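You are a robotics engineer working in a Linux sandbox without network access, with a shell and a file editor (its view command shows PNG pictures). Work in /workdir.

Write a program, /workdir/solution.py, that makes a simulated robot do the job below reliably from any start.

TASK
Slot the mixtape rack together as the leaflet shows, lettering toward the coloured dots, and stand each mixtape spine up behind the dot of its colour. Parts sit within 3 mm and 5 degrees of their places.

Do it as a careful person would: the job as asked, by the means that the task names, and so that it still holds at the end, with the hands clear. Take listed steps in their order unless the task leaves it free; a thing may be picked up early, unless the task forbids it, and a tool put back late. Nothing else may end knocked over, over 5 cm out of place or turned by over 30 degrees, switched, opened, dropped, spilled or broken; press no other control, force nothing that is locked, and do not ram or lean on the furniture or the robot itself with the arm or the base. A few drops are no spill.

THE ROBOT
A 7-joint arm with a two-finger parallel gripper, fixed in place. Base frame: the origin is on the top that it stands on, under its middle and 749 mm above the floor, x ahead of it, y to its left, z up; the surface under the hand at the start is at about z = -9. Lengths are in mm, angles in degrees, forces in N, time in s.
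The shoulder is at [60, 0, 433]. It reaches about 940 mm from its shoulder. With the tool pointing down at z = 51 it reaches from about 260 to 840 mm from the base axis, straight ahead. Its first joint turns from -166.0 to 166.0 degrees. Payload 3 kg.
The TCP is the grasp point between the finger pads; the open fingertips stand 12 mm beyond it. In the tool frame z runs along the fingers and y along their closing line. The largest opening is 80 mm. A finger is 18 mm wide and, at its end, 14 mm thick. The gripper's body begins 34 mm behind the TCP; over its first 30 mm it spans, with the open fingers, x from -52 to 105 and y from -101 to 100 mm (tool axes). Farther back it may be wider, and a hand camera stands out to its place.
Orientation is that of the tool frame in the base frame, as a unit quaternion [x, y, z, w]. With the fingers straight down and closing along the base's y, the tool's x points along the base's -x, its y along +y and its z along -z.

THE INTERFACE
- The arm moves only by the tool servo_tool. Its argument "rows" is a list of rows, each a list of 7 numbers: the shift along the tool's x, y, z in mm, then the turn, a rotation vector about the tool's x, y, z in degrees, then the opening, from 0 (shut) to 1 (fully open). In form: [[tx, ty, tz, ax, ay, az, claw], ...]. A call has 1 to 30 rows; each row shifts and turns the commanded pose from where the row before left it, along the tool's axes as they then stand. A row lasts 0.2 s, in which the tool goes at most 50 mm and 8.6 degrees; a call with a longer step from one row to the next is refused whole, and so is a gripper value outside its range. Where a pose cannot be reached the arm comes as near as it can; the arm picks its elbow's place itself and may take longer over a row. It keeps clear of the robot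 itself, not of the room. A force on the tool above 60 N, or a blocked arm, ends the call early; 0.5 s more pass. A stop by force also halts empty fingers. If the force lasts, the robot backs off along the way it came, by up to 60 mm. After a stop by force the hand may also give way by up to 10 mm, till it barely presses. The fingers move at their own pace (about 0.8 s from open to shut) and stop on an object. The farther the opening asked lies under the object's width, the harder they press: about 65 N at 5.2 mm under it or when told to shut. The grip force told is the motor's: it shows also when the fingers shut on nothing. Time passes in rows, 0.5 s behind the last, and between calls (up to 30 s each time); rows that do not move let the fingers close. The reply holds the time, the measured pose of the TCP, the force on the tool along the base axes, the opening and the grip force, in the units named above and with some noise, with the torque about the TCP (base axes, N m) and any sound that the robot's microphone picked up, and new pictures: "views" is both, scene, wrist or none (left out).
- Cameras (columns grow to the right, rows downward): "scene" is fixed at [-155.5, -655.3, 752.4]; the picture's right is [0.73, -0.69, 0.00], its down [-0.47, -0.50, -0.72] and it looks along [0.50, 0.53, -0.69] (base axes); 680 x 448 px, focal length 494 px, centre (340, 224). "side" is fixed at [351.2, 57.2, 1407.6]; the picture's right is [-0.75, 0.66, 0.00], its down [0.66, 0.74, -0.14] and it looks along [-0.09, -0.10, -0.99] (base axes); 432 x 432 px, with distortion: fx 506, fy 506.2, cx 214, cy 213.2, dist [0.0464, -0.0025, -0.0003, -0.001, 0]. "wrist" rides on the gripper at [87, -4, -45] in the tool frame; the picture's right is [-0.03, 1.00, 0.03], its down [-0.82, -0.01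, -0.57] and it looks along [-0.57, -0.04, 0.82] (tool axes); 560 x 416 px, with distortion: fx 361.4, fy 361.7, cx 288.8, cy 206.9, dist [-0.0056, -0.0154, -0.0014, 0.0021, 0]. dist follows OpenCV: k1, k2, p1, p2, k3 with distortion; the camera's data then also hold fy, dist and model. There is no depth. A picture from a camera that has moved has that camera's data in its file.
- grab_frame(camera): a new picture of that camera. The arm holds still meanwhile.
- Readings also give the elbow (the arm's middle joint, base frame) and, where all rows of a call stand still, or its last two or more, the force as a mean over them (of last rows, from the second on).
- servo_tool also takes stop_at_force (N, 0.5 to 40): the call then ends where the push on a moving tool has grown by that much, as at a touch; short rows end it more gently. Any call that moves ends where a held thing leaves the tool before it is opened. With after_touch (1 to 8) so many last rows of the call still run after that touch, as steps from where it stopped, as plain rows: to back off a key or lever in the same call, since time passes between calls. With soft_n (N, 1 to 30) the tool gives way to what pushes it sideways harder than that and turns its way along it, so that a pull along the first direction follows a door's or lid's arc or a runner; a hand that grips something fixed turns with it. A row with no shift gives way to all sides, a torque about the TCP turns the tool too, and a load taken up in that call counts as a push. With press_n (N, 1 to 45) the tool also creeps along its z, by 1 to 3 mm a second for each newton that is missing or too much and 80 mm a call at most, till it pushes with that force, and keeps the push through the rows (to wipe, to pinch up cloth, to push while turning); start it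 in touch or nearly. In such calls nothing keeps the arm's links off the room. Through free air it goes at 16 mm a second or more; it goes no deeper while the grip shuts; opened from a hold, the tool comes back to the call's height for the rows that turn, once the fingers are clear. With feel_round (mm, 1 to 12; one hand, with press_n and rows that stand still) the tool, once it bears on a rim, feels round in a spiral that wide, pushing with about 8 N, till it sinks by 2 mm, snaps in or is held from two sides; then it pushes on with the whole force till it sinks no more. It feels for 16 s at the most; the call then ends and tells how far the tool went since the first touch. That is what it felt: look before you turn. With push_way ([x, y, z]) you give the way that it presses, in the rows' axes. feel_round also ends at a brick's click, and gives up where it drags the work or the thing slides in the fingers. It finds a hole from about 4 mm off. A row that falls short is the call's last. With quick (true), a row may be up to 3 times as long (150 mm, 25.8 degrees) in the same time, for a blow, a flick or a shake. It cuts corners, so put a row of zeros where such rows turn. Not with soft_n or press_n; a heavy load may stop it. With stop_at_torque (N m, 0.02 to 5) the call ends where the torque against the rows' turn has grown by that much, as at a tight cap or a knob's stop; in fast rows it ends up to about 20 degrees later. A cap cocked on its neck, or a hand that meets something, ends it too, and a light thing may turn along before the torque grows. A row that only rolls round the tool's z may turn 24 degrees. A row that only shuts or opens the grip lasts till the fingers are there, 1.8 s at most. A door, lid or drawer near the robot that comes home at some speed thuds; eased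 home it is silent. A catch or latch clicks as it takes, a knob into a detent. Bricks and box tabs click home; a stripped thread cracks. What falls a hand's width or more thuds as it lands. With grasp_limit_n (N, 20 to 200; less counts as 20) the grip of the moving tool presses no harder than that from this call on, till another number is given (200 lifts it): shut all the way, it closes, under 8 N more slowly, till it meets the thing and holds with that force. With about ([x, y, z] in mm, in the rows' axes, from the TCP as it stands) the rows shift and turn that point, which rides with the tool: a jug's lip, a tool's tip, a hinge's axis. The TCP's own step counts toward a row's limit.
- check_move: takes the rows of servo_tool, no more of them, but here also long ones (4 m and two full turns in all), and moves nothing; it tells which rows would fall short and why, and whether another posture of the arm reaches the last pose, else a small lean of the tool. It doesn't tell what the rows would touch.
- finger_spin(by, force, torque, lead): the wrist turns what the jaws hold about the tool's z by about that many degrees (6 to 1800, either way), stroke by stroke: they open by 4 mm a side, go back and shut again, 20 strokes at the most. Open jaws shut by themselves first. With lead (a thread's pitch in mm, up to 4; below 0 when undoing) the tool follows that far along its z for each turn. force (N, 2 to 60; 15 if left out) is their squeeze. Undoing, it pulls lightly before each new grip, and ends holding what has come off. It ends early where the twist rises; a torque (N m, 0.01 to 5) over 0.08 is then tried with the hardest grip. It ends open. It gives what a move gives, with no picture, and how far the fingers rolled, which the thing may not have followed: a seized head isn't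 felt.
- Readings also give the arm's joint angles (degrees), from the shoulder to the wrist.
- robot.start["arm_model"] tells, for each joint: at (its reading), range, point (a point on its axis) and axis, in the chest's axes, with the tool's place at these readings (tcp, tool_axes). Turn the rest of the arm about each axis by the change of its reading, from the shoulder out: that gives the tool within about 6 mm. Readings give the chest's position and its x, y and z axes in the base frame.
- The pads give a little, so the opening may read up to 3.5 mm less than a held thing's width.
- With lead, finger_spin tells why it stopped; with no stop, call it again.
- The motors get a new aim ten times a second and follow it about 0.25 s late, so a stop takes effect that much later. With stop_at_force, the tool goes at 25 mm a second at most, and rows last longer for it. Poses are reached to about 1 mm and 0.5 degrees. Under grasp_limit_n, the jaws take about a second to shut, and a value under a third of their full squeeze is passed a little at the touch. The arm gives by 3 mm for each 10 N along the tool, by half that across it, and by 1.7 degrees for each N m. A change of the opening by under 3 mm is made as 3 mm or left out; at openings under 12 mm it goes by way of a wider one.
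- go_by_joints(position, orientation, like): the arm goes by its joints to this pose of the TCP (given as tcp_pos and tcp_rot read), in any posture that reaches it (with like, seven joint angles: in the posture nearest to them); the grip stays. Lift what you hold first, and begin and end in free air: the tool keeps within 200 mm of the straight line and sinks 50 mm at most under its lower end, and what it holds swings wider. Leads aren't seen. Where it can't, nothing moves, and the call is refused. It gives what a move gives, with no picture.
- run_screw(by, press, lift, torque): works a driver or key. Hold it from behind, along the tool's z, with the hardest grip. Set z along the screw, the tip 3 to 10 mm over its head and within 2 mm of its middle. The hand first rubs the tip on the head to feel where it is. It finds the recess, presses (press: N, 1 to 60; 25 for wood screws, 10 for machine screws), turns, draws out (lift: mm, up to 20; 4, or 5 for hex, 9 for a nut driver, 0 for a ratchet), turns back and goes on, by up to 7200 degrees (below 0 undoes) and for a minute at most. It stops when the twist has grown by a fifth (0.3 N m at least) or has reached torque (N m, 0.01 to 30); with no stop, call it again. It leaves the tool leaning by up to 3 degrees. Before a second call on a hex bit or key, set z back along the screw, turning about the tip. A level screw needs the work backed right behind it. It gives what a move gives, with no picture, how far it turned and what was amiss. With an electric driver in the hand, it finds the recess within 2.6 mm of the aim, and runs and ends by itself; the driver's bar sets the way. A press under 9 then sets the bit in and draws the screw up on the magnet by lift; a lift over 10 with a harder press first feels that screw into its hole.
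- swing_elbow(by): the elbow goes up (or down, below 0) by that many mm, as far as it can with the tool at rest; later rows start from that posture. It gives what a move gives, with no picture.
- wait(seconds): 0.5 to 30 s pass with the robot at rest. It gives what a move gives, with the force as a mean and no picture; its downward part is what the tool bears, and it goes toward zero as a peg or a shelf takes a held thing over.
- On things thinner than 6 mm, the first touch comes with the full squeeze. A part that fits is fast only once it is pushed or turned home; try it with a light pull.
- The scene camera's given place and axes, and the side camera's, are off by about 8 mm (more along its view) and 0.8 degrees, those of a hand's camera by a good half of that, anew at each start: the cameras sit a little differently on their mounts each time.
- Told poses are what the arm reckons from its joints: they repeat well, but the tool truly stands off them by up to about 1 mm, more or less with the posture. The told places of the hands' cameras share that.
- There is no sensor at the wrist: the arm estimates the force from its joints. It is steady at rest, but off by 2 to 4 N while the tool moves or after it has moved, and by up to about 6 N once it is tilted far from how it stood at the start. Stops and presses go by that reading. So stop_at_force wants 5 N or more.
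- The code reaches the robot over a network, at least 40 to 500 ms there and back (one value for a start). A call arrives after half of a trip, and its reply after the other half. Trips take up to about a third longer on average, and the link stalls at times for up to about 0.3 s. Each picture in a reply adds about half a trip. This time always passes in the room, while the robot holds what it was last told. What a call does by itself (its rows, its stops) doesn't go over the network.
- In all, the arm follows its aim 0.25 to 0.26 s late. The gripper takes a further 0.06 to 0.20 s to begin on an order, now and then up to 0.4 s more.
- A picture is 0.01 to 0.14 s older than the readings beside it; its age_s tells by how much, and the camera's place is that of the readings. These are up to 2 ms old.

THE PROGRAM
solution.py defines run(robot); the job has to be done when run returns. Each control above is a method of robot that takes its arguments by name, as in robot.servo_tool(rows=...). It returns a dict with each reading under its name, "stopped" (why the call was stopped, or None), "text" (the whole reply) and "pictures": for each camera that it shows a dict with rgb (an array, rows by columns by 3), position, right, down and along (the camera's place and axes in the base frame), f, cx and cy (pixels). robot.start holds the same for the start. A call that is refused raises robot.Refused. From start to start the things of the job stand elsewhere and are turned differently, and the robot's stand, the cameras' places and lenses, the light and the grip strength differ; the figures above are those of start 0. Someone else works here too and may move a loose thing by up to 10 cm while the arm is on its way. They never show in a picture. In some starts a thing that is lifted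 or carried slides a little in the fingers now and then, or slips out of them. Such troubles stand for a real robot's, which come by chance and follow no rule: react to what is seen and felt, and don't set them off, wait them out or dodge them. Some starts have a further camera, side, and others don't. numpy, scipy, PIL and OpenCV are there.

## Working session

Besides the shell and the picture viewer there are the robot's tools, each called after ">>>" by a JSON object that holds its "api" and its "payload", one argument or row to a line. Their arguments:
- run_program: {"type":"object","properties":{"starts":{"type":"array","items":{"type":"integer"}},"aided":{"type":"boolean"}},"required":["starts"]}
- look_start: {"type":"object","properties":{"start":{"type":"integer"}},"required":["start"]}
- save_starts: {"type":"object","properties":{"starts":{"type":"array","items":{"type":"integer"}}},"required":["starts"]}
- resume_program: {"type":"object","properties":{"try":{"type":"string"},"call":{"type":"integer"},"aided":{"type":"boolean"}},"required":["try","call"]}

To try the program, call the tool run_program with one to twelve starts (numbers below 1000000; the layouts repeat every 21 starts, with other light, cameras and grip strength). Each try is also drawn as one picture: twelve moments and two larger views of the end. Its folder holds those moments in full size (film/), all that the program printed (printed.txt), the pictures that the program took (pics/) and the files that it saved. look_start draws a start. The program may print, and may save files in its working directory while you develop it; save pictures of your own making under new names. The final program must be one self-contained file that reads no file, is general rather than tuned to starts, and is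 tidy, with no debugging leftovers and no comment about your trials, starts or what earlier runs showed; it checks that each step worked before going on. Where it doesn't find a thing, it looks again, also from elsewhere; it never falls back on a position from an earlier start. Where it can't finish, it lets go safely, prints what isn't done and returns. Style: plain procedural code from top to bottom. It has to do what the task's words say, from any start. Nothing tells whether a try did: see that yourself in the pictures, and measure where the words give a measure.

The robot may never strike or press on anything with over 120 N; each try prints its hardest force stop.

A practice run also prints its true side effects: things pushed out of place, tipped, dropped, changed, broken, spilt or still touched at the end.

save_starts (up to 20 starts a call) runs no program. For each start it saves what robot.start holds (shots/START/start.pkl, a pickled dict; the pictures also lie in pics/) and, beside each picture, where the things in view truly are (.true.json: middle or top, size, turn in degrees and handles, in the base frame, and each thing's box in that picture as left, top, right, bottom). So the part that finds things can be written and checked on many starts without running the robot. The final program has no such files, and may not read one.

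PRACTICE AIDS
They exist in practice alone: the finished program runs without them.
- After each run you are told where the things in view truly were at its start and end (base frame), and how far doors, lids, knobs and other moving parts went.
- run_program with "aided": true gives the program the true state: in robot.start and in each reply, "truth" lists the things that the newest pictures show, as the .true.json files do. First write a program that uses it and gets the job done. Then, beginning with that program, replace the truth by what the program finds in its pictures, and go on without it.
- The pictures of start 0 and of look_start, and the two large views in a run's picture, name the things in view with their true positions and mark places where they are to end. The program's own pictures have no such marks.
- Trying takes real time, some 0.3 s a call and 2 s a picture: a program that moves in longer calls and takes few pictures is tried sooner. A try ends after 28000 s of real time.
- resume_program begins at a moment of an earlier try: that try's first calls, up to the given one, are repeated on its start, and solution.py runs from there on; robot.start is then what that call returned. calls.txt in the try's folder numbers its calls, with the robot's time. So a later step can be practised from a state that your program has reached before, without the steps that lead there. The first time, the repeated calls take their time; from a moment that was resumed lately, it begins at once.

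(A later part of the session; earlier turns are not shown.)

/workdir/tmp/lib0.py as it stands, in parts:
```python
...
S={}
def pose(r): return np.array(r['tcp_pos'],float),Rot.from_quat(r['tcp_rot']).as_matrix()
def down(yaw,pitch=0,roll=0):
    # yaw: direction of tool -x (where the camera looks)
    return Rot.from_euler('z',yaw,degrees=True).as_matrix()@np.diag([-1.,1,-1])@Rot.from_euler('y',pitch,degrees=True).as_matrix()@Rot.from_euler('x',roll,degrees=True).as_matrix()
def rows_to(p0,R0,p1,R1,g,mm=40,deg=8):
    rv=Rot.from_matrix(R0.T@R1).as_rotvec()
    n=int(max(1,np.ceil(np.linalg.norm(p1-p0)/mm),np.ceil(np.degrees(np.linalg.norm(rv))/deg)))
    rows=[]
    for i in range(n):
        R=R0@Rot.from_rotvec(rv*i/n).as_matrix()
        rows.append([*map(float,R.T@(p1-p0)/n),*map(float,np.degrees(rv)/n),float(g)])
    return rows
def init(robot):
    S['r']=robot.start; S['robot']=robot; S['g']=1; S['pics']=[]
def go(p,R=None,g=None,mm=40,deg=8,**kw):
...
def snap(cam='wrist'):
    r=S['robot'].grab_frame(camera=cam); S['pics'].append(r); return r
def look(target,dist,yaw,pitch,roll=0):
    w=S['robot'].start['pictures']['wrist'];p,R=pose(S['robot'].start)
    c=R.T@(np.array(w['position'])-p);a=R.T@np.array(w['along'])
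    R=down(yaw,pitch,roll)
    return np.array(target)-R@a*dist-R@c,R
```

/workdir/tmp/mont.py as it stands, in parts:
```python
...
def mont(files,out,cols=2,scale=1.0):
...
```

View /workdir/tmp/a.png

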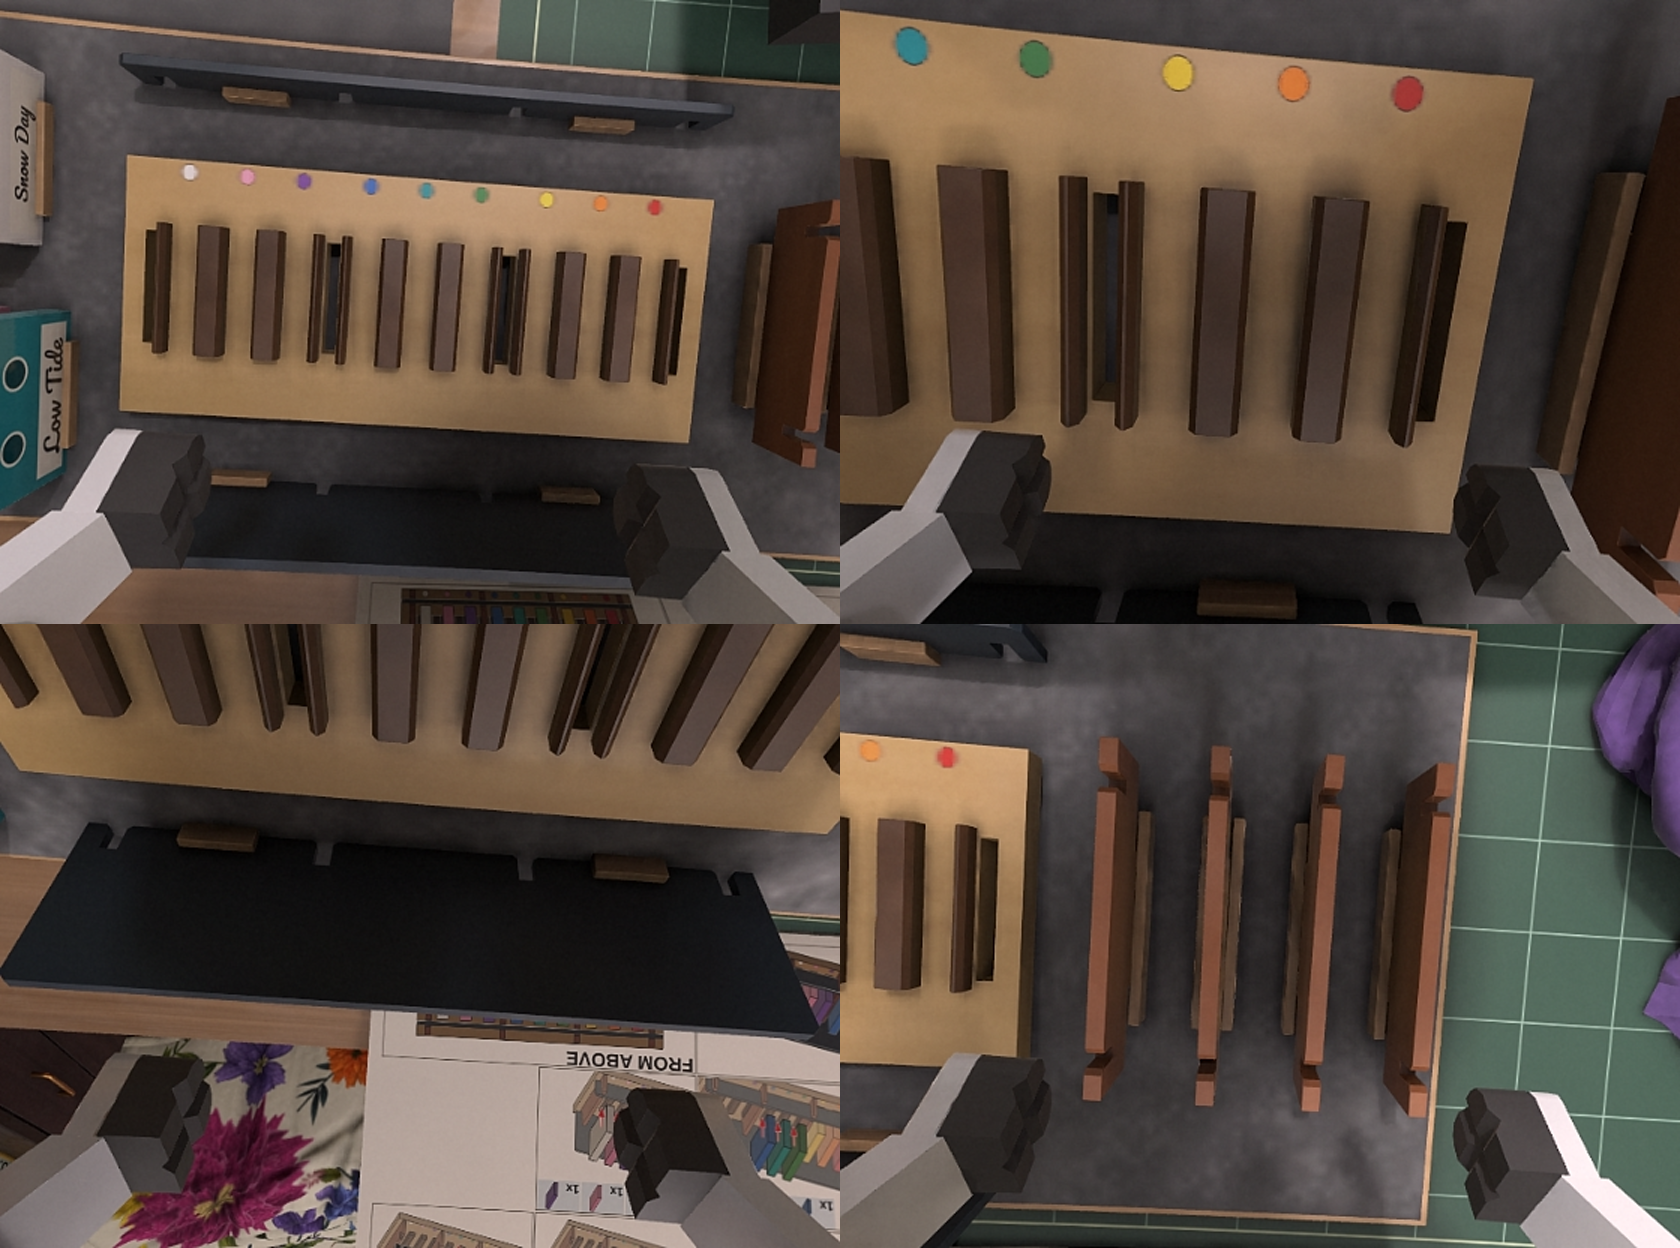

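View /workdir/tmp/b.png

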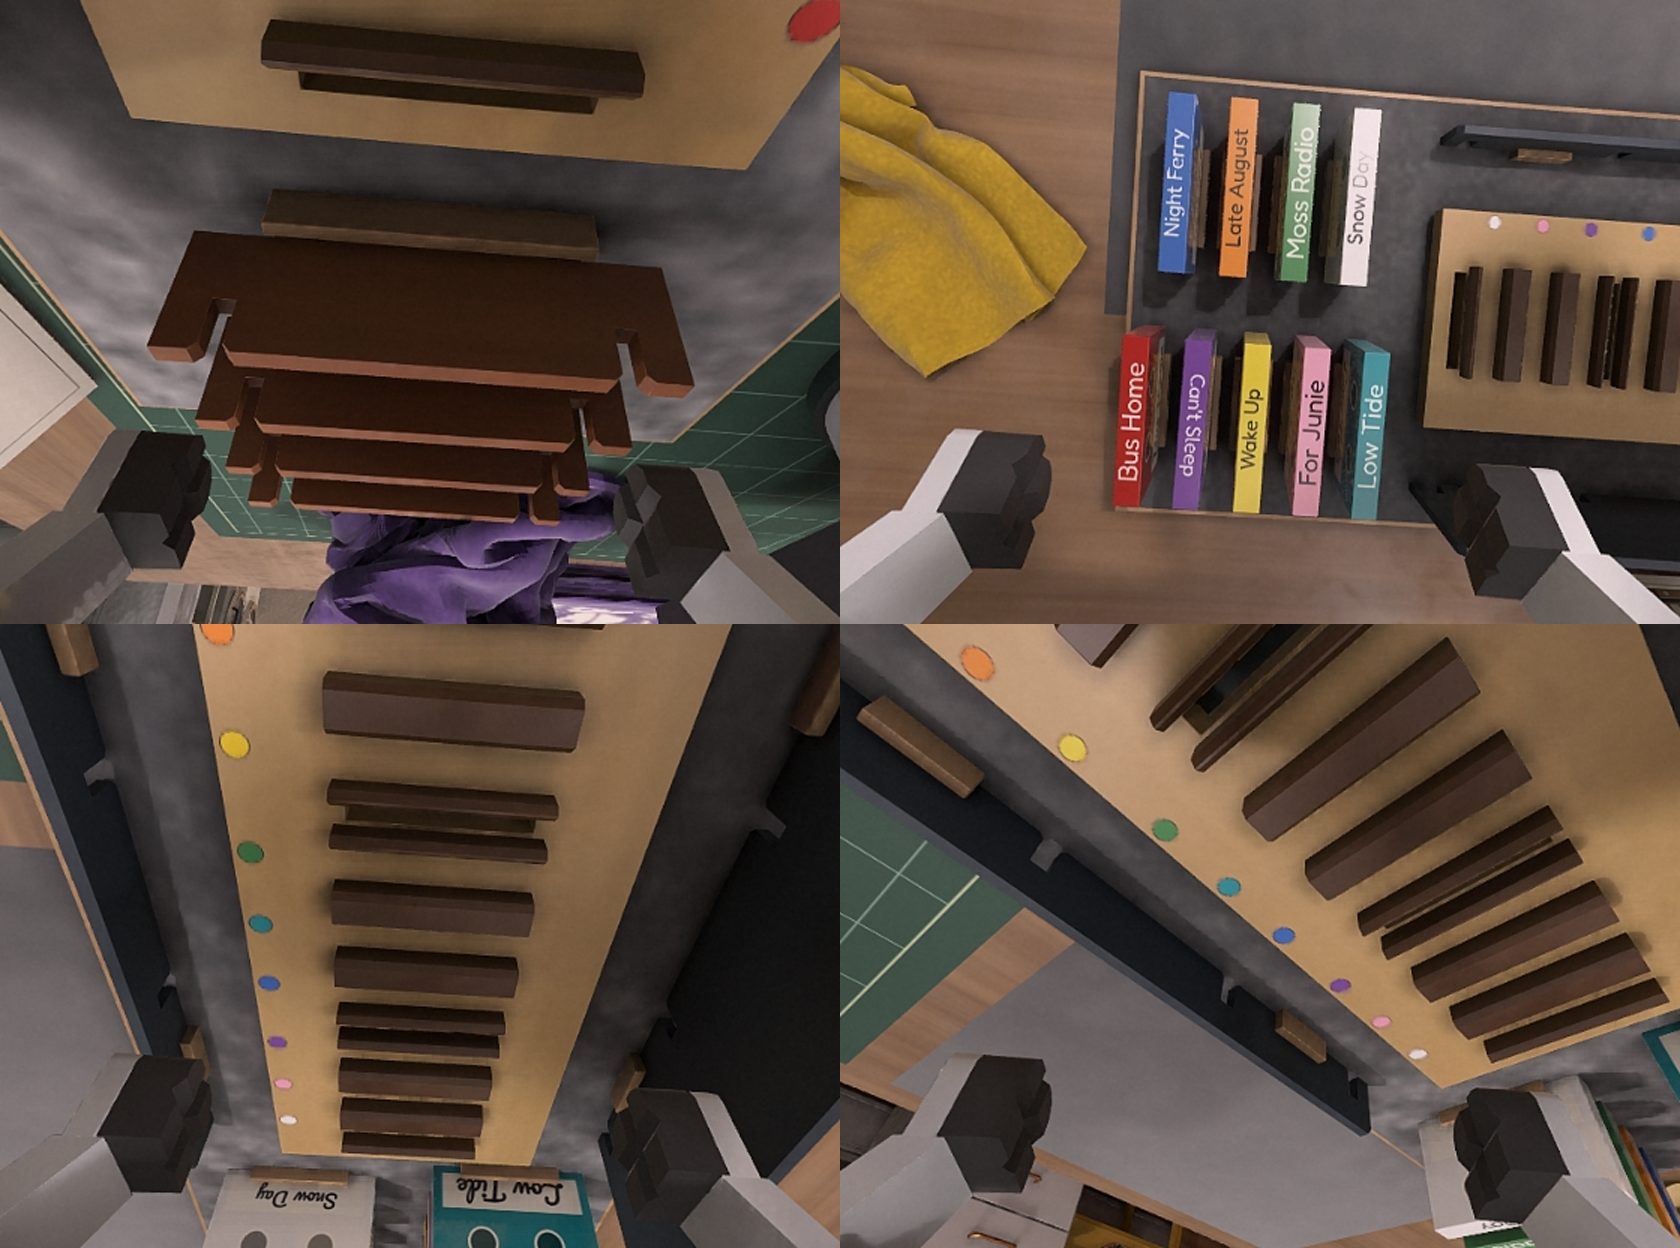

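```bash
cd /workdir; cat tmp/lib0.py > solution.py; cat >> solution.py <<'E'
def gj(p,R):
    try:
        S['r']=S['robot'].go_by_joints(position=[float(x) for x in p],orientation=[float(x) for x in Rot.from_matrix(R).as_quat()])
        print('gj',np.round(p),S['r']['tcp_pos'],S['r']['joint angles'],S['r']['time_s'])
    except S['robot'].Refused as e: print('refused',e)
def run(robot):
    init(robot)
    T={t['name']:t for t in robot.start['truth']} if isinstance(robot.start['truth'],list) else print(robot.start['truth'])
    sg=np.array(T['rack sign']['centre']);fr=np.array(T['front rail']['centre'])
    ya=T['rack sign']['yaw']-90;a=np.radians(ya);u=np.array([np.cos(a),np.sin(a),0]);v=np.array([-u[1],u[0],0]);z=np.array([0,0,1.])
    o=sg-128*u;o[2]=T['rack sign']['foot_top_z'][0]
    K=lambda a,b,c:o+a*u+b*v+c*z
    if abs(ya)<90:
        go(K(-100,-50,300),down(ya))
        go(*look(K(-130,-60,20),170,ya,-20));snap()
        go(*look(K(-130,40,20),170,ya,-20));snap()
        go(K(-50,0,300),down(ya))
        gj(K(-50,0,300),down(ya+180))
        go(*look(K(-130,-60,20),190,ya+180,-10));snap()
        go(*look(K(-130,60,20),190,ya+180,-10));snap()
        go(K(-50,-100,300),down(ya+180))
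        go(K(200,-200,300),down(ya+150))
        go(*look(K(130,-80,50),230,ya+150,-10));snap()
    else:
        go(K(0,0,350),down(ya+180))
        go(*look(K(130,-60,50),270,ya+170,5));snap()
        go(*look(K(-130,0,20),230,ya+180,-10));snap()
        go(K(-100,0,300),down(ya+180))
        gj(K(-200,0,300),down(ya))
        go(*look(K(-130,-60,20),170,ya,-20));snap()
        go(*look(K(-130,60,20),170,ya,-20));snap()
        go(K(-100,0,200),down(ya))
        go(*look(K(130,0,60),200,ya,-25));snap()
E
```

```text
(no output)
```

>>> {"api": "run_program", "payload": {
  "starts": [11,10],
  "aided": true
}}

```text
start 11: the program ran to its end; ended at 23 s after 15 calls; force stops 0; side effects: none; picture: runs/005_start11/film.png
truly, at the start (base frame, mm): rack divider middle [317.0, -56.0, 39.0], turned 173.0 degrees; rack divider middle [312.0, -102.0, 39.0], turned 173.0 degrees; rack divider middle [306.0, -148.0, 39.0], turned 173.0 degrees; rack divider middle [306.0, -195.0, 39.0], turned 173.0 degrees; front rail middle [145.0, -408.0, 27.0], turned -89.0 degrees; rack sign middle [399.0, -435.0, 58.0], turned 83.0 degrees; red mixtape middle [298.0, -801.0, 43.0], turned 173.0 degrees; orange mixtape middle [160.0, -728.0, 43.0], turned 173.0 degrees; yellow mixtape middle [307.0, -728.0, 43.0], turned 173.0 degrees; green mixtape middle [165.0, -691.0, 43.0], turned 173.0 degrees; teal mixtape middle [316.0, -655.0, 43.0], turned 173.0 degrees; blue mixtape middle [156.0, -764.0, 43.0], turned 173.0 degrees; purple mixtape middle [302.0, -764.0, 43.0], turned 173.0 degrees; pink mixtape middle [311.0, -691.0, 43.0], turned 173.0 degrees; white mixtape middle [169.0, -655.0, 43.0], turned 173.0 degrees; tape rack base middle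 [272.0, -419.0, 25.0], turned -97.0 degrees
truly, at the end (base frame, mm): rack divider middle [317.0, -56.0, 39.0], turned 173.0 degrees; rack divider middle [312.0, -102.0, 39.0], turned 173.0 degrees; rack divider middle [306.0, -148.0, 39.0], turned 173.0 degrees; rack divider middle [306.0, -195.0, 39.0], turned 173.0 degrees; front rail middle [145.0, -408.0, 27.0], turned -89.0 degrees; rack sign middle [399.0, -435.0, 58.0], turned 83.0 degrees; red mixtape middle [298.0, -801.0, 43.0], turned 173.0 degrees; orange mixtape middle [160.0, -728.0, 43.0], turned 173.0 degrees; yellow mixtape middle [307.0, -728.0, 43.0], turned 173.0 degrees; green mixtape middle [165.0, -691.0, 43.0], turned 173.0 degrees; teal mixtape middle [316.0, -655.0, 43.0], turned 173.0 degrees; blue mixtape middle [156.0, -764.0, 43.0], turned 173.0 degrees; purple mixtape middle [302.0, -764.0, 43.0], turned 173.0 degrees; pink mixtape middle [311.0, -691.0, 43.0], turned 173.0 degrees; white mixtape middle [169.0, -655.0, 43.0], turned 173.0 degrees; tape rack base middle [272.0, -419.0, 25.0], turned -97.0 degrees
go [ 167. -457.  309.] err [ 0.9  0.6 -0.5] [-0.02 -0.34  0.  ] [-81.9, -2.6, 5.2, 141.8, 0.0, 40.9, -69.7] F [-0.9, 0.7, 0.2] w 80.1 t 1.3
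go [  86. -462.  101.] err [ 0.1 -1.1 -0.7] [-0.    0.66  0.01] [-107.2, 30.7, 18.8, 137.7, 46.4, 15.3, -129.2] F [-0.2, 0.0, 0.9] w 80.1 t 3.4
go [  98. -363.  101.] err [-0.4  0.7  0.9] [ 0.05 -0.4   0.01] [-119.7, 27.1, 35.0, 152.2, 64.8, 4.7, -145.7] F [0.5, -1.3, -0.7] w 80.1 t 5.3
go [ 222. -413.  309.] err [-0.   0.1  0.7] [-0.12 -0.11 -0.11] [-87.7, -7.2, 19.4, 146.5, 3.5, 40.2, -63.9] F [-0.6, -0.4, -0.7] w 80.1 t 8.3
gj [ 222. -413.  309.] [222.7, -413.5, 308.9] [-140.7, -21.6, 73.6, 145.3, 29.9, 44.9, 96.6] 13.2
go [ 187. -464.  122.] err [16.8 24.2 85.1] [-0.08 -4.25  0.35] [-163.6, -98.9, 91.2, 135.8, 91.7, 93.4, 67.2] F [-0.8, -0.4, -0.8] w 80.1 t 15.5
go [ 202. -345.  122.] err [-0.7  0.3 -0.2] [-0.09 -0.22 -0.02] [-149.7, -84.4, 108.9, 147.4, 93.3, 71.9, 72.0] F [-1.5, 0.2, 0.3] w 80.1 t 17.6
go [ 210. -513.  309.] err [ -2.7  73.3 -79.9] [ 0.26  4.23 -0.35] [-163.6, -89.1, 90.2, 136.3, 85.8, 87.3, 67.6] F [-1.7, 0.9, 0.2] w 80.1 t 20.1
go [ 446. -642.  309.] err [-235.8  202.   -79.9] [ 1.36  4.07 29.64] [-163.6, -87.1, 90.7, 136.0, 84.7, 85.6, 68.1] F [-2.4, -0.3, 0.0] w 80.1 t 21.1
go [ 460. -559.  178.] err [-240.7  115.    49.1] [ 3.89 -5.72 28.85] [-163.7, -87.1, 91.0, 134.8, 84.7, 85.5, 69.7] F [-1.4, 0.2, 0.4] w 80.1 t 22.1

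start 10: the program ran to its end; ended at 24 s after 14 calls; force stops 0; side effects: none; picture: runs/005_start10/film.png
truly, at the start (base frame, mm): rack divider middle [276.0, -619.0, 36.0], turned -3.0 degrees; rack divider middle [278.0, -572.0, 36.0], turned -3.0 degrees; rack divider middle [287.0, -526.0, 36.0], turned -3.0 degrees; rack divider middle [284.0, -478.0, 36.0], turned -3.0 degrees; front rail middle [427.0, -256.0, 23.0], turned -93.0 degrees; rack sign middle [168.0, -241.0, 55.0], turned -93.0 degrees; red mixtape middle [247.0, 136.0, 40.0], turned -3.0 degrees; orange mixtape middle [391.0, 72.0, 40.0], turned -3.0 degrees; yellow mixtape middle [242.0, 62.0, 40.0], turned -3.0 degrees; green mixtape middle [388.0, 34.0, 40.0], turned -3.0 degrees; teal mixtape middle [238.0, -13.0, 40.0], turned -3.0 degrees; blue mixtape middle [393.0, 109.0, 40.0], turned -3.0 degrees; purple mixtape middle [245.0, 99.0, 40.0], turned -3.0 degrees; pink mixtape middle [240.0, 25.0, 40.0], turned -3.0 degrees; white mixtape middle [386.0, -3.0, 40.0], turned -3.0 degrees; duster middle [392.0, 306.0, 11.0], its own corners [[448.0, 282.0, 8.0], [447.0, 364.0, -4.0], [307.0, 245.0, -4.0], [355.0, 171.0, -2.0]], 32% lying open
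truly, at the end (base frame, mm): rack divider middle [276.0, -619.0, 36.0], turned -3.0 degrees; rack divider middle [278.0, -572.0, 36.0], turned -3.0 degrees; rack divider middle [287.0, -526.0, 36.0], turned -3.0 degrees; rack divider middle [284.0, -478.0, 36.0], turned -3.0 degrees; front rail middle [427.0, -256.0, 23.0], turned -93.0 degrees; rack sign middle [168.0, -241.0, 55.0], turned -93.0 degrees; red mixtape middle [247.0, 136.0, 40.0], turned -3.0 degrees; orange mixtape middle [391.0, 72.0, 40.0], turned -3.0 degrees; yellow mixtape middle [242.0, 62.0, 40.0], turned -3.0 degrees; green mixtape middle [388.0, 34.0, 40.0], turned -3.0 degrees; teal mixtape middle [238.0, -13.0, 40.0], turned -3.0 degrees; blue mixtape middle [393.0, 109.0, 40.0], turned -3.0 degrees; purple mixtape middle [245.0, 99.0, 40.0], turned -3.0 degrees; pink mixtape middle [240.0, 25.0, 40.0], turned -3.0 degrees; white mixtape middle [386.0, -3.0, 40.0], turned -3.0 degrees; tape rack base middle [298.0, -249.0, 22.0], turned 87.0 degrees
go [ 296. -248.  356.] err [-0.9 -0.4  0.7] [ 0.11 -0.    0.36] [-23.9, -33.9, -24.0, 160.6, -16.5, 52.1, -31.2] F [0.7, 0.6, -0.7] w 80.1 t 2.7
go [ 138. -187.  244.] err [ 49.8 -19.   33.9] [-0.17  1.66  3.01] [-112.8, -98.7, 77.9, 173.9, 75.5, 99.6, -97.3] F [0.6, -1.5, -0.3] w 80.1 t 7.1
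go [ 373. -263.  169.] err [-0.8 -0.3 -1.1] [ 0.1  -0.48 -0.34] [-126.5, -80.9, 100.7, 150.4, 104.5, 77.7, -95.3] F [0.7, -1.1, 0.2] w 80.1 t 9.4
go [ 396. -253.  306.] err [-0.6  0.5  0.6] [-0.11  0.12  0.02] [-122.8, -81.2, 78.8, 144.1, 75.8, 89.2, -84.7] F [-0.3, -1.0, -0.4] w 80.1 t 11.3
gj [ 496. -258.  306.] [495.4, -258.4, 305.8] [-114.1, 43.4, 87.5, 130.8, -52.1, 60.2, -172.1] 15.8
go [ 460. -188.  119.] err [ 0.4 -0.8 -0.9] [ 0.2  -0.31 -0.52] [-84.9, 52.1, 58.2, 128.2, -61.5, 63.2, -158.1] F [-0.3, -1.0, 0.7] w 80.1 t 17.8
go [ 454. -308.  119.] err [0.6 0.3 0.3] [-0.29  0.18  0.61] [-89.2, 54.1, 55.1, 117.6, -61.3, 66.9, -172.8] F [-0.4, -0.6, 0.5] w 80.1 t 19.6
go [ 396. -253.  206.] err [ 0.4  0.8 -0.4] [ 0.57 -0.01 -0.21] [-122.7, 38.4, 77.2, 147.3, -64.1, 42.8, -169.5] F [0.7, -0.6, -1.2] w 80.1 t 21.4
go [ 229. -235.  173.] err [-1.   0.1  0.1] [-0.16 -0.15 -0.02] [-136.3, 28.9, 80.2, 158.7, -60.6, 57.0, -177.2] F [-0.7, -0.3, 1.1] w 80.1 t 23.2
```

```bash
cd /workdir; python3 - <<'E'
import sys,glob,cv2,numpy as np
sys.path.insert(0,'tmp');from mont import mont
f=sorted(glob.glob('runs/005_start11/pics/*wrist.png'))[1:]+sorted(glob.glob('runs/006_start10/pics/*wrist.png'))[1:]
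print(f)
f=[f[i] for i in (0,2,3,5,6,7,8,9)]+['shots/7/pics/000_side.png']
ims=[(255*(cv2.imread(x)/255.)**0.55).astype(np.uint8) for x in f]
mont(ims,'tmp/a.png',3,0.9)
E
```

```text
['runs/005_start11/pics/003_wrist.png', 'runs/005_start11/pics/006_wrist.png', 'runs/005_start11/pics/011_wrist.png', 'runs/005_start11/pics/013_wrist.png', 'runs/005_start11/pics/018_wrist.png']Traceback (most recent call last):
  File "<stdin>", line 5, in <module>
IndexError: list index out of range
```

View /workdir/tmp/a.png

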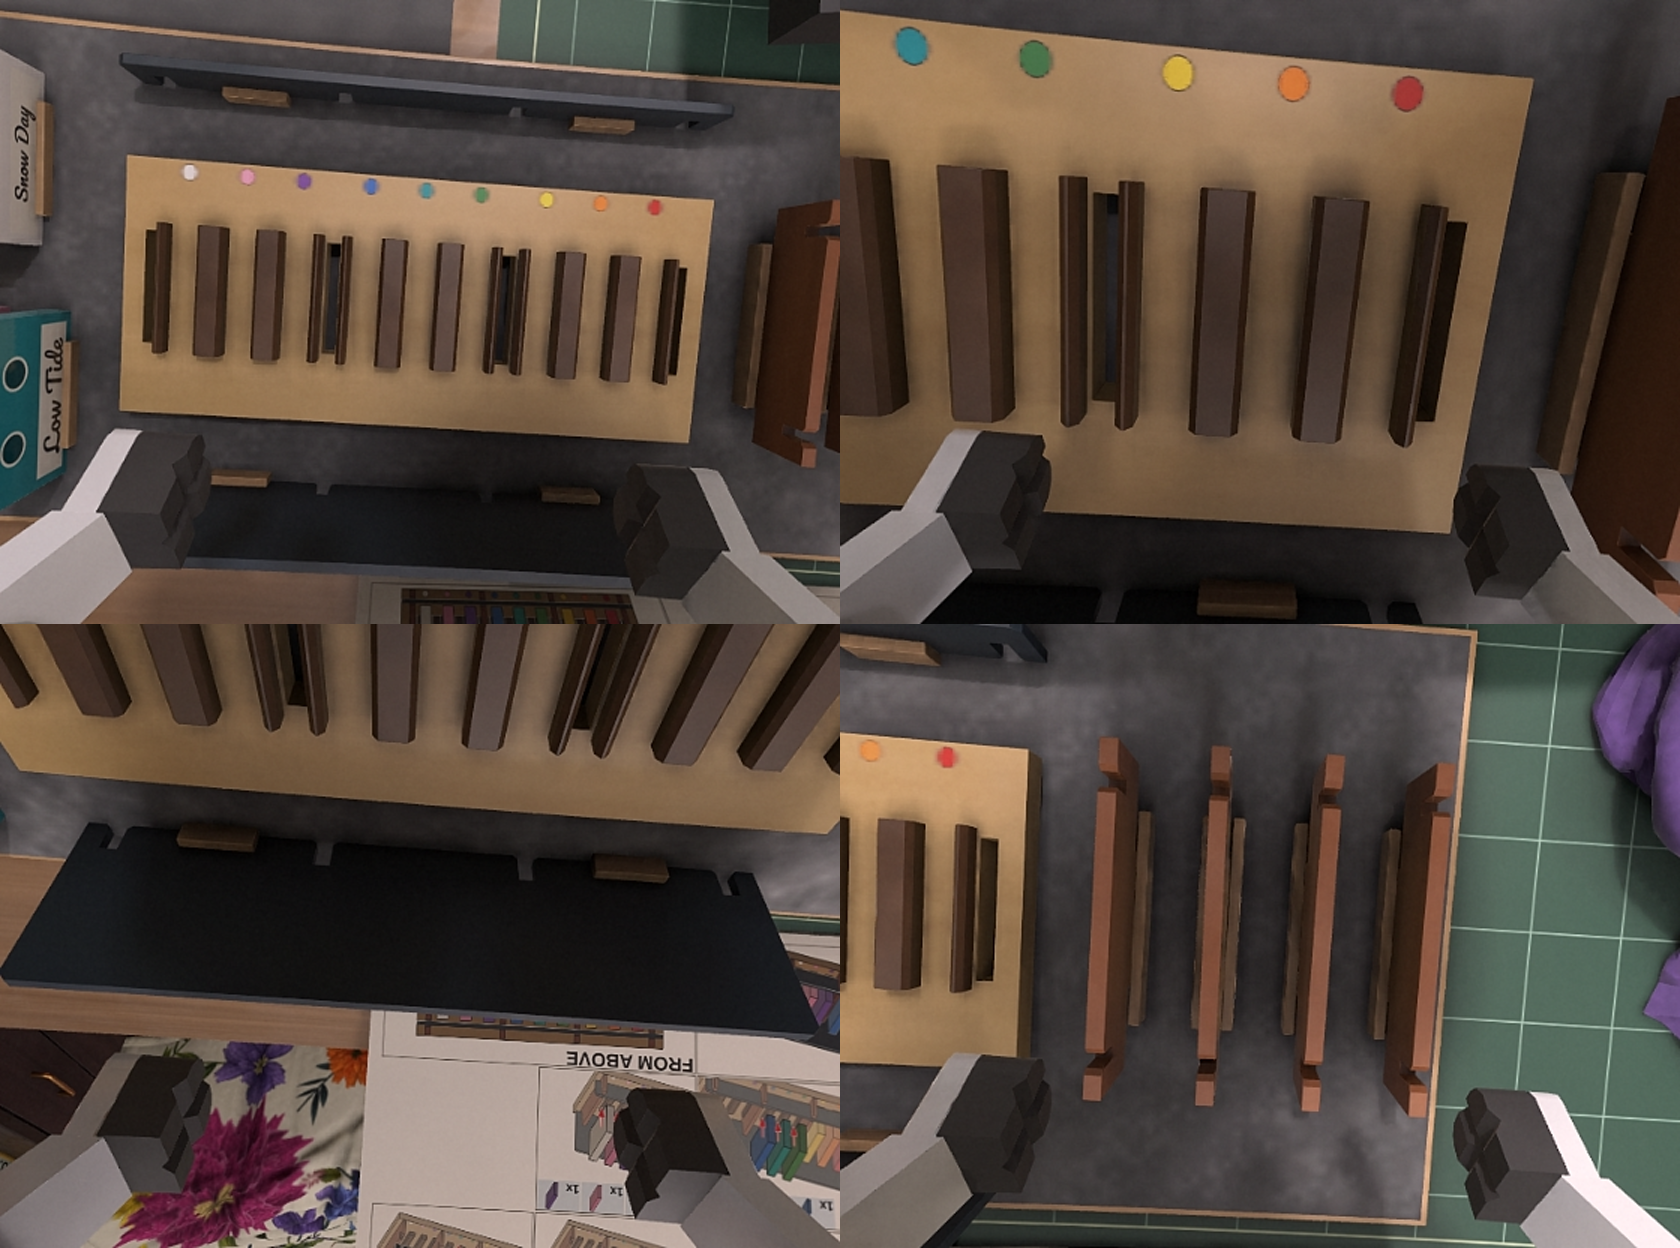

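```bash
cd /workdir; python3 - <<'E'
import sys,glob,cv2,numpy as np
sys.path.insert(0,'tmp');from mont import mont
f=sorted(glob.glob('runs/005_start11/pics/*wrist.png'))[1:]+sorted(glob.glob('runs/005_start10/pics/*wrist.png'))[1:]
f=[f[i] for i in (0,3,5,7,9)]+['shots/7/pics/000_side.png']
ims=[(255*(cv2.imread(x)/255.)**0.55).astype(np.uint8) for x in f]
mont(ims,'tmp/c.png',3,0.9)
E
```

```text
(no output)
```

View /workdir/tmp/c.png

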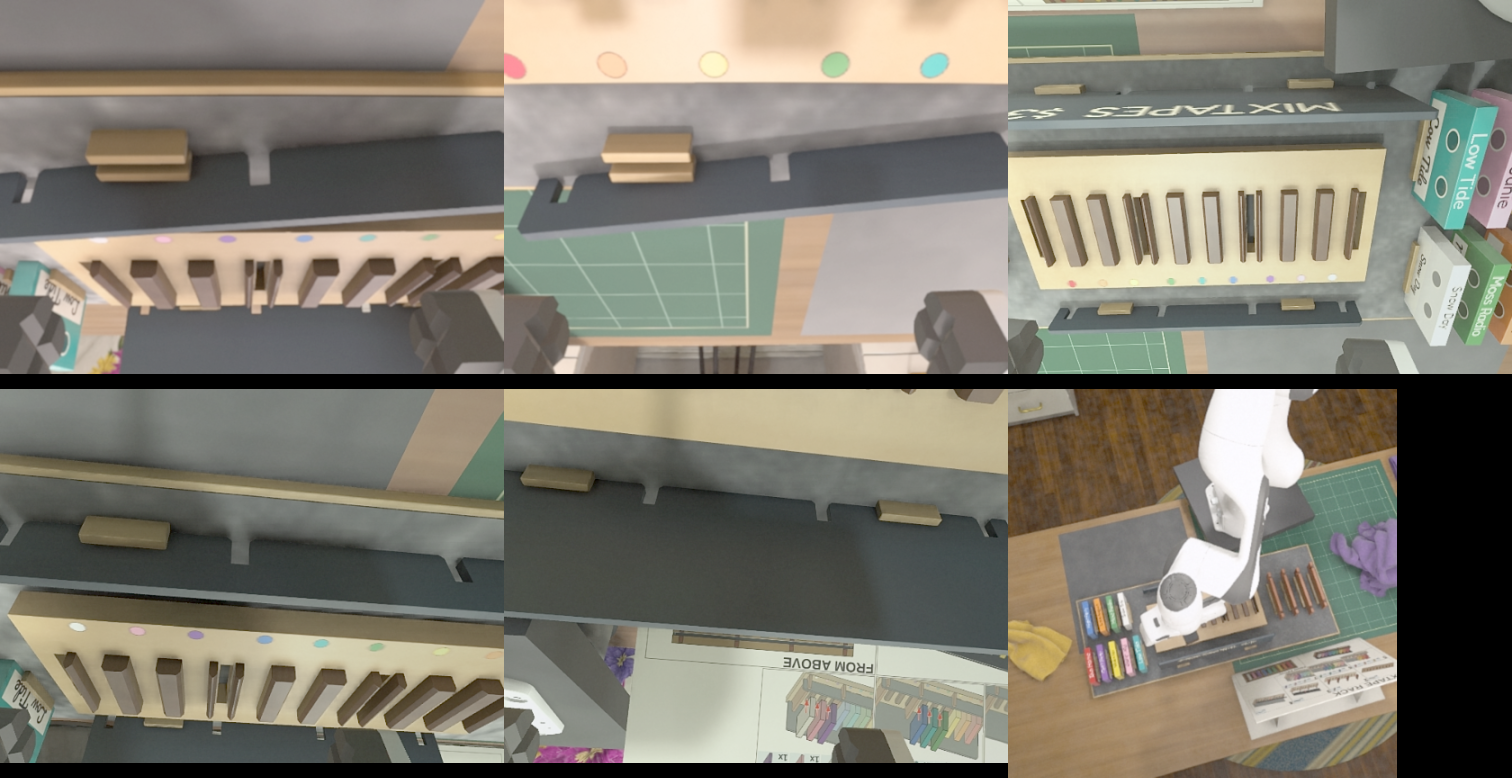

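```bash
cd /workdir; cat > tmp/cam.py <<'E'
import numpy as np,cv2,json
def load(p):
    d=json.load(open(p[:-4]+'.json'));d['rgb']=cv2.imread(p)[:,:,::-1].copy();return d
def proj(c,P):
    R=np.array([c['right'],c['down'],c['along']]);q=(np.asarray(P,float)-c['position'])@R.T
    x=q[...,0]/q[...,2];y=q[...,1]/q[...,2]
    k1,k2,p1,p2,k3=c.get('dist',[0]*5);r=np.minimum(x*x+y*y,1.5);d=1+k1*r+k2*r*r
    return np.stack([c['cx']+c['f']*(x*d+2*p1*x*y+p2*(r+2*x*x)),c['cy']+c.get('fy',c['f'])*(y*d+p1*(r+2*y*y)+2*p2*x*y)],-1)
def rect(c,o,ex,ey,nx,ny):
    j,i=np.mgrid[0:ny,0:nx];P=np.array(o)+i[...,None]*np.array(ex)+j[...,None]*np.array(ey)
    uv=proj(c,P).astype(np.float32)-0.5
    return cv2.remap(c['rgb'],uv[...,0],uv[...,1],cv2.INTER_CUBIC)[:,:,::-1].copy()
E
python3 - <<'E'
import sys;sys.path.insert(0,'tmp')
from cam import *;from mont import mont
ims=[]
for s,n in ((1,'side'),(2,'side'),(10,'side'),(6,'side'),(2,'scene'),(0,'scene')):
    c=load(f'shots/{s}/pics/000_{n}.png');i=rect(c,[-250,250,100],[1,0,0],[0,-1,0],500,500)
    i=(255*(i/255.)**0.6).astype(np.uint8)
    for k in range(0,500,50):
        i[k,::4]=(0,255,255);i[::4,k]=(0,255,255)
    i[250,:]=(0,0,255);i[:,250]=(0,0,255);ims.append(i)
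mont(ims,'tmp/a.png',3,1)
E
cat tmp/lib0.py > solution.py; cat >> solution.py <<'E'
def run(robot):
    init(robot)
    go([330,-100,250],down(0))
    def pr(r,t=''): print(t,r['time_s'],r['tcp_pos'],r['tcp_rot'],r['force'],r['wrist_torque'],r['joint angles'])
    for i in range(3): pr(robot.servo_tool(rows=[[0,0,0,0,0,0,1]]),'still')
    for i in range(8): pr(robot.servo_tool(rows=[[0,.25,0,0,0,0,1]]),'y+.25')
    for i in range(8): pr(robot.servo_tool(rows=[[0,-.25,0,0,0,0,1]]),'y-.25')
    for i in range(4): pr(robot.servo_tool(rows=[[0,0,10,0,0,0,1]]),'z+10')
    for i in range(4): pr(robot.servo_tool(rows=[[0,0,-2,0,0,0,1]]*5),'z-10')
    for i in range(4): pr(robot.servo_tool(rows=[[0,0,0,0,0,.2,1]]),'rz')
    for i in range(2): pr(robot.servo_tool(rows=[[0,0,0,0,0,0,1]]*10),'still')
    r=robot.wait(seconds=1);pr(r)
    S['r']=r
    p0,R0=pose(r)
    for p,y in (([179,-73,30],83),([179,-73,30],-97),([165,-190,30],83),([160,-230,30],83),([160,-230,30],-97),([100,-210,30],0),([245,-90,70],80),([60,-230,30],0),([60,-260,30],0),([60,-280,30],0)):
        R=down(y)
        a=np.array([p[0],p[1],200.])
        rows=rows_to(p0,R0,a,R,0.3,4000,400)+rows_to(a,R,np.array(p,float),R,0.3,4000,400)
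        print(p,y,robot.check_move(rows=rows))
E
```

```text
(no output)
```

View /workdir/tmp/a.png

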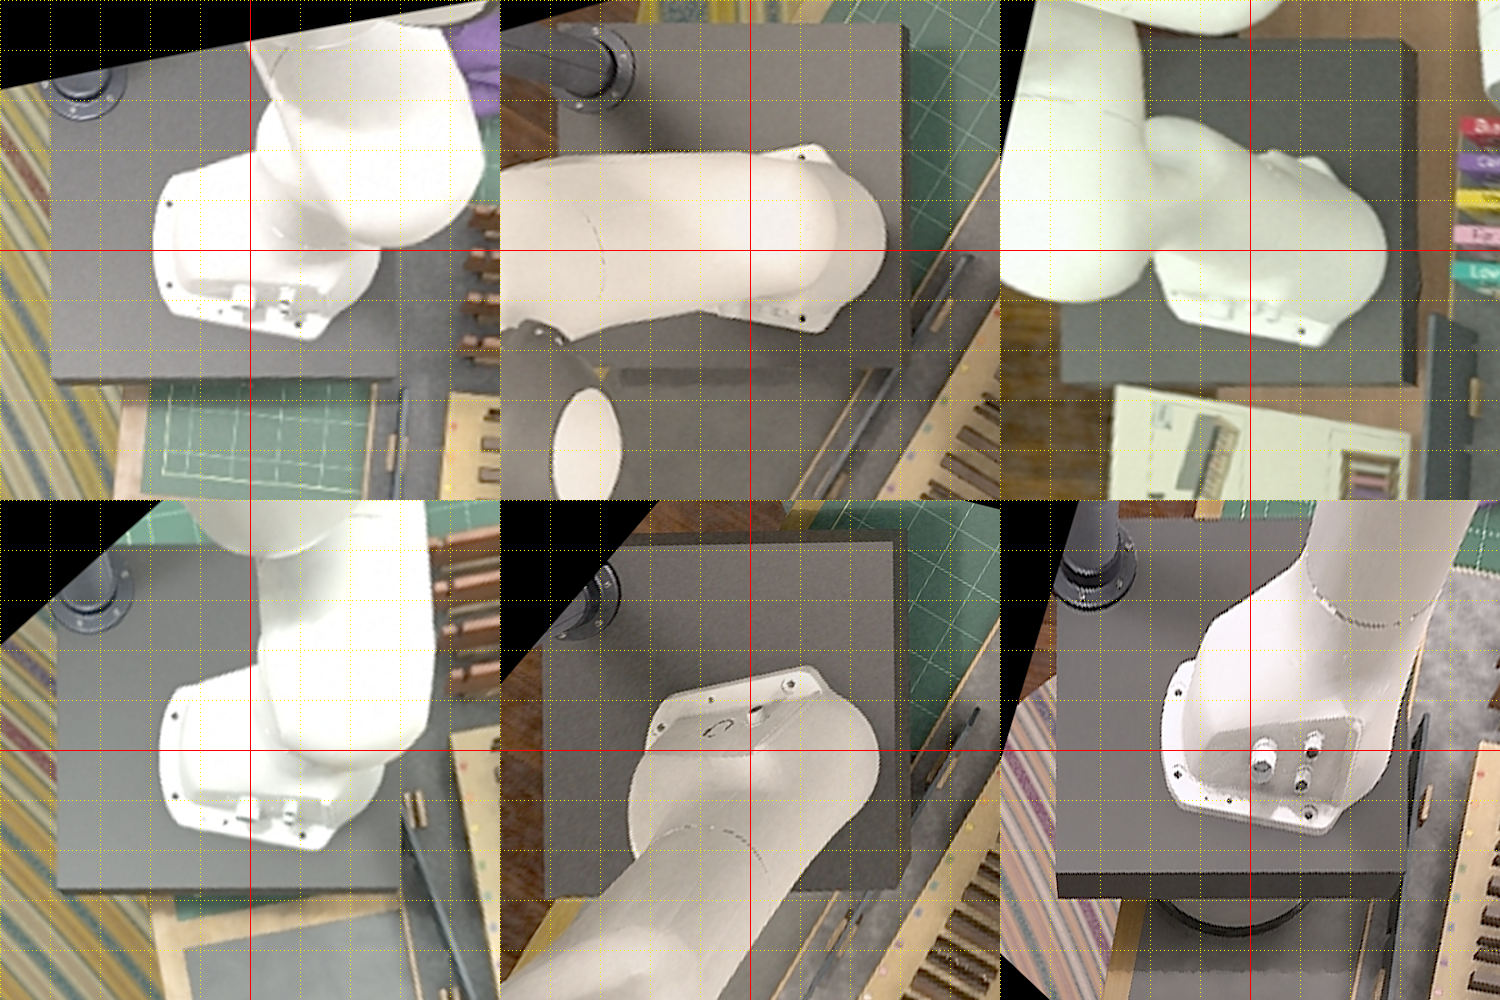

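>>> {"api": "run_program", "payload": {
  "starts": [21],
  "aided": true
}}

```text
start 21: the program ran to its end; ended at 46 s after 45 calls; force stops 0; side effects: none; picture: runs/006_start21/film.png
truly, at the start (base frame, mm): rack divider middle [371.0, 243.0, 29.0], turned 169.0 degrees; rack divider middle [363.0, 199.0, 29.0], turned 169.0 degrees; rack divider middle [355.0, 155.0, 29.0], turned 169.0 degrees; rack divider middle [346.0, 111.0, 29.0], turned 169.0 degrees; front rail middle [179.0, -73.0, 17.0], turned 83.0 degrees; rack sign middle [428.0, -128.0, 47.0], turned 79.0 degrees; red mixtape middle [309.0, -476.0, 33.0], turned 169.0 degrees; orange mixtape middle [180.0, -398.0, 33.0], turned 169.0 degrees; yellow mixtape middle [322.0, -406.0, 33.0], turned 169.0 degrees; green mixtape middle [187.0, -362.0, 33.0], turned 169.0 degrees; teal mixtape middle [335.0, -336.0, 33.0], turned 169.0 degrees; blue mixtape middle [174.0, -433.0, 33.0], turned 169.0 degrees; purple mixtape middle [315.0, -441.0, 33.0], turned 169.0 degrees; pink mixtape middle [328.0, -371.0, 33.0], turned 169.0 degrees; white mixtape middle [193.0, -327.0, 33.0], turned 168.0 degrees; mixtape rack leaflet middle [621.0, 20.0, 128.0], turned -98.0 degrees
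truly, at the end (base frame, mm): rack divider middle [371.0, 243.0, 29.0], turned 169.0 degrees; rack divider middle [363.0, 199.0, 29.0], turned 169.0 degrees; rack divider middle [355.0, 155.0, 29.0], turned 169.0 degrees; rack divider middle [346.0, 111.0, 29.0], turned 169.0 degrees; front rail middle [179.0, -73.0, 17.0], turned 83.0 degrees; rack sign middle [428.0, -128.0, 47.0], turned 79.0 degrees; red mixtape middle [309.0, -476.0, 33.0], turned 169.0 degrees; orange mixtape middle [180.0, -398.0, 33.0], turned 169.0 degrees; yellow mixtape middle [322.0, -406.0, 33.0], turned 169.0 degrees; green mixtape middle [187.0, -362.0, 33.0], turned 169.0 degrees; teal mixtape middle [335.0, -336.0, 33.0], turned 169.0 degrees; blue mixtape middle [174.0, -433.0, 33.0], turned 169.0 degrees; purple mixtape middle [315.0, -441.0, 33.0], turned 169.0 degrees; pink mixtape middle [328.0, -371.0, 33.0], turned 169.0 degrees; white mixtape middle [193.0, -327.0, 33.0], turned 168.0 degrees; tape rack base middle [306.0, -105.0, 16.0], turned -101.0 degrees
306.0 mm and 1.0 degrees; another posture of the arm reaches the last pose)", 'would fall short': "row 1, 2 (row 1: the arm would meet the robot's body; short by 306.0 mm and 1.0 degrees; another posture of the arm reaches the last pose)", 'truth': [{'name': 'rack divider', 'centre': [371.0, 243.0, 29.0], 'size': [146.0, 8.0, 57.0], 'yaw': 169.0, 'tilt': 0, 'foot_top_z': [0.0, 57.0]}, {'name': 'rack divider', 'centre': [363.0, 199.0, 29.0], 'size': [146.0, 8.0, 57.0], 'yaw': 169.0, 'tilt': 0, 'foot_top_z': [0.0, 57.0]}, {'name': 'rack divider', 'centre': [355.0, 155.0, 29.0], 'size': [146.0, 8.0, 57.0], 'yaw': 169.0, 'tilt': 0, 'foot_top_z': [0.0, 57.0]}, {'name': 'rack divider', 'centre': [346.0, 111.0, 29.0], 'size':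 [146.0, 8.0, 57.0], 'yaw': 169.0, 'tilt': 0, 'foot_top_z': [0.0, 57.0]}, {'name': 'front rail', 'centre': [179.0, -73.0, 17.0], 'size': [347.0, 6.0, 34.0], 'yaw': 83.0, 'tilt': 0, 'foot_top_z': [0.0, 34.0]}, {'name': 'rack sign', 'centre': [428.0, -128.0, 47.0], 'size': [347.0, 6.0, 94.0], 'yaw': 79.0, 'tilt': 0, 'foot_top_z': [0.0, 94.0]}, {'name': 'red mixtape', 'centre': [309.0, -476.0, 33.0], 'size': [102.0, 16.0, 66.0], 'yaw': 169.0, 'tilt': 0, 'foot_top_z': [0.0, 66.0]}, {'name': 'orange mixtape', 'centre': [180.0, -398.0, 33.0], 'size': [102.0, 16.0, 66.0], 'yaw': 169.0, 'tilt': 0, 'foot_top_z': [0.0, 66.0]}, {'name': 'yellow mixtape', 'centre': [322.0, -406.0, 33.0], 'size': [102.0, 16.0, 66.0], 'yaw': 169.0, 'tilt': 0, 'foot_top_z': [0.0, 66.0]}, {'name': 'green mixtape', 'centre': [187.0, -362.0, 33.0], 'size': [102.0, 16.0, 66.0], 'yaw': 169.0, 'tilt': 0, 'foot_top_z': [0.0, 66.0]}, {'name': 'teal mixtape', 'centre': [335.0, -336.0, 33.0], 'size': [102.0, 16.0, 66.0], 'yaw': 169.0, 'tilt': 0, 'foot_top_z': [0.0, 66.0]}, {'name': 'blue mixtape', 'centre': [174.0, -433.0, 33.0], 'size': [102.0, 16.0, 66.0], 'yaw': 169.0, 'tilt': 0, 'foot_top_z': [0.0, 66.0]}, {'name': 'purple mixtape', 'centre': [315.0, -441.0, 33.0], 'size': [102.0, 16.0, 66.0], 'yaw': 169.0, 'tilt': 0, 'foot_top_z': [0.0, 66.0]}, {'name': 'pink mixtape', 'centre': [328.0, -371.0, 33.0], 'size': [102.0, 16.0, 66.0], 'yaw': 169.0, 'tilt': 0, 'foot_top_z': [0.0, 66.0]}, {'name': 'white mixtape', 'centre': [193.0, -327.0, 33.0], 'size': [102.0, 16.0, 66.0], 'yaw': 168.0, 'tilt': 0, 'foot_top_z': [0.0, 66.0]}, {'name': 'tape rack base', 'centre': [306.0, -105.0, 16.0], 'size': [347.0, 150.0, 31.0], 'yaw': -101.0, 'tilt': 0, 'foot_top_z': [0.0, 31.0]}], 'pictures': {}}
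```

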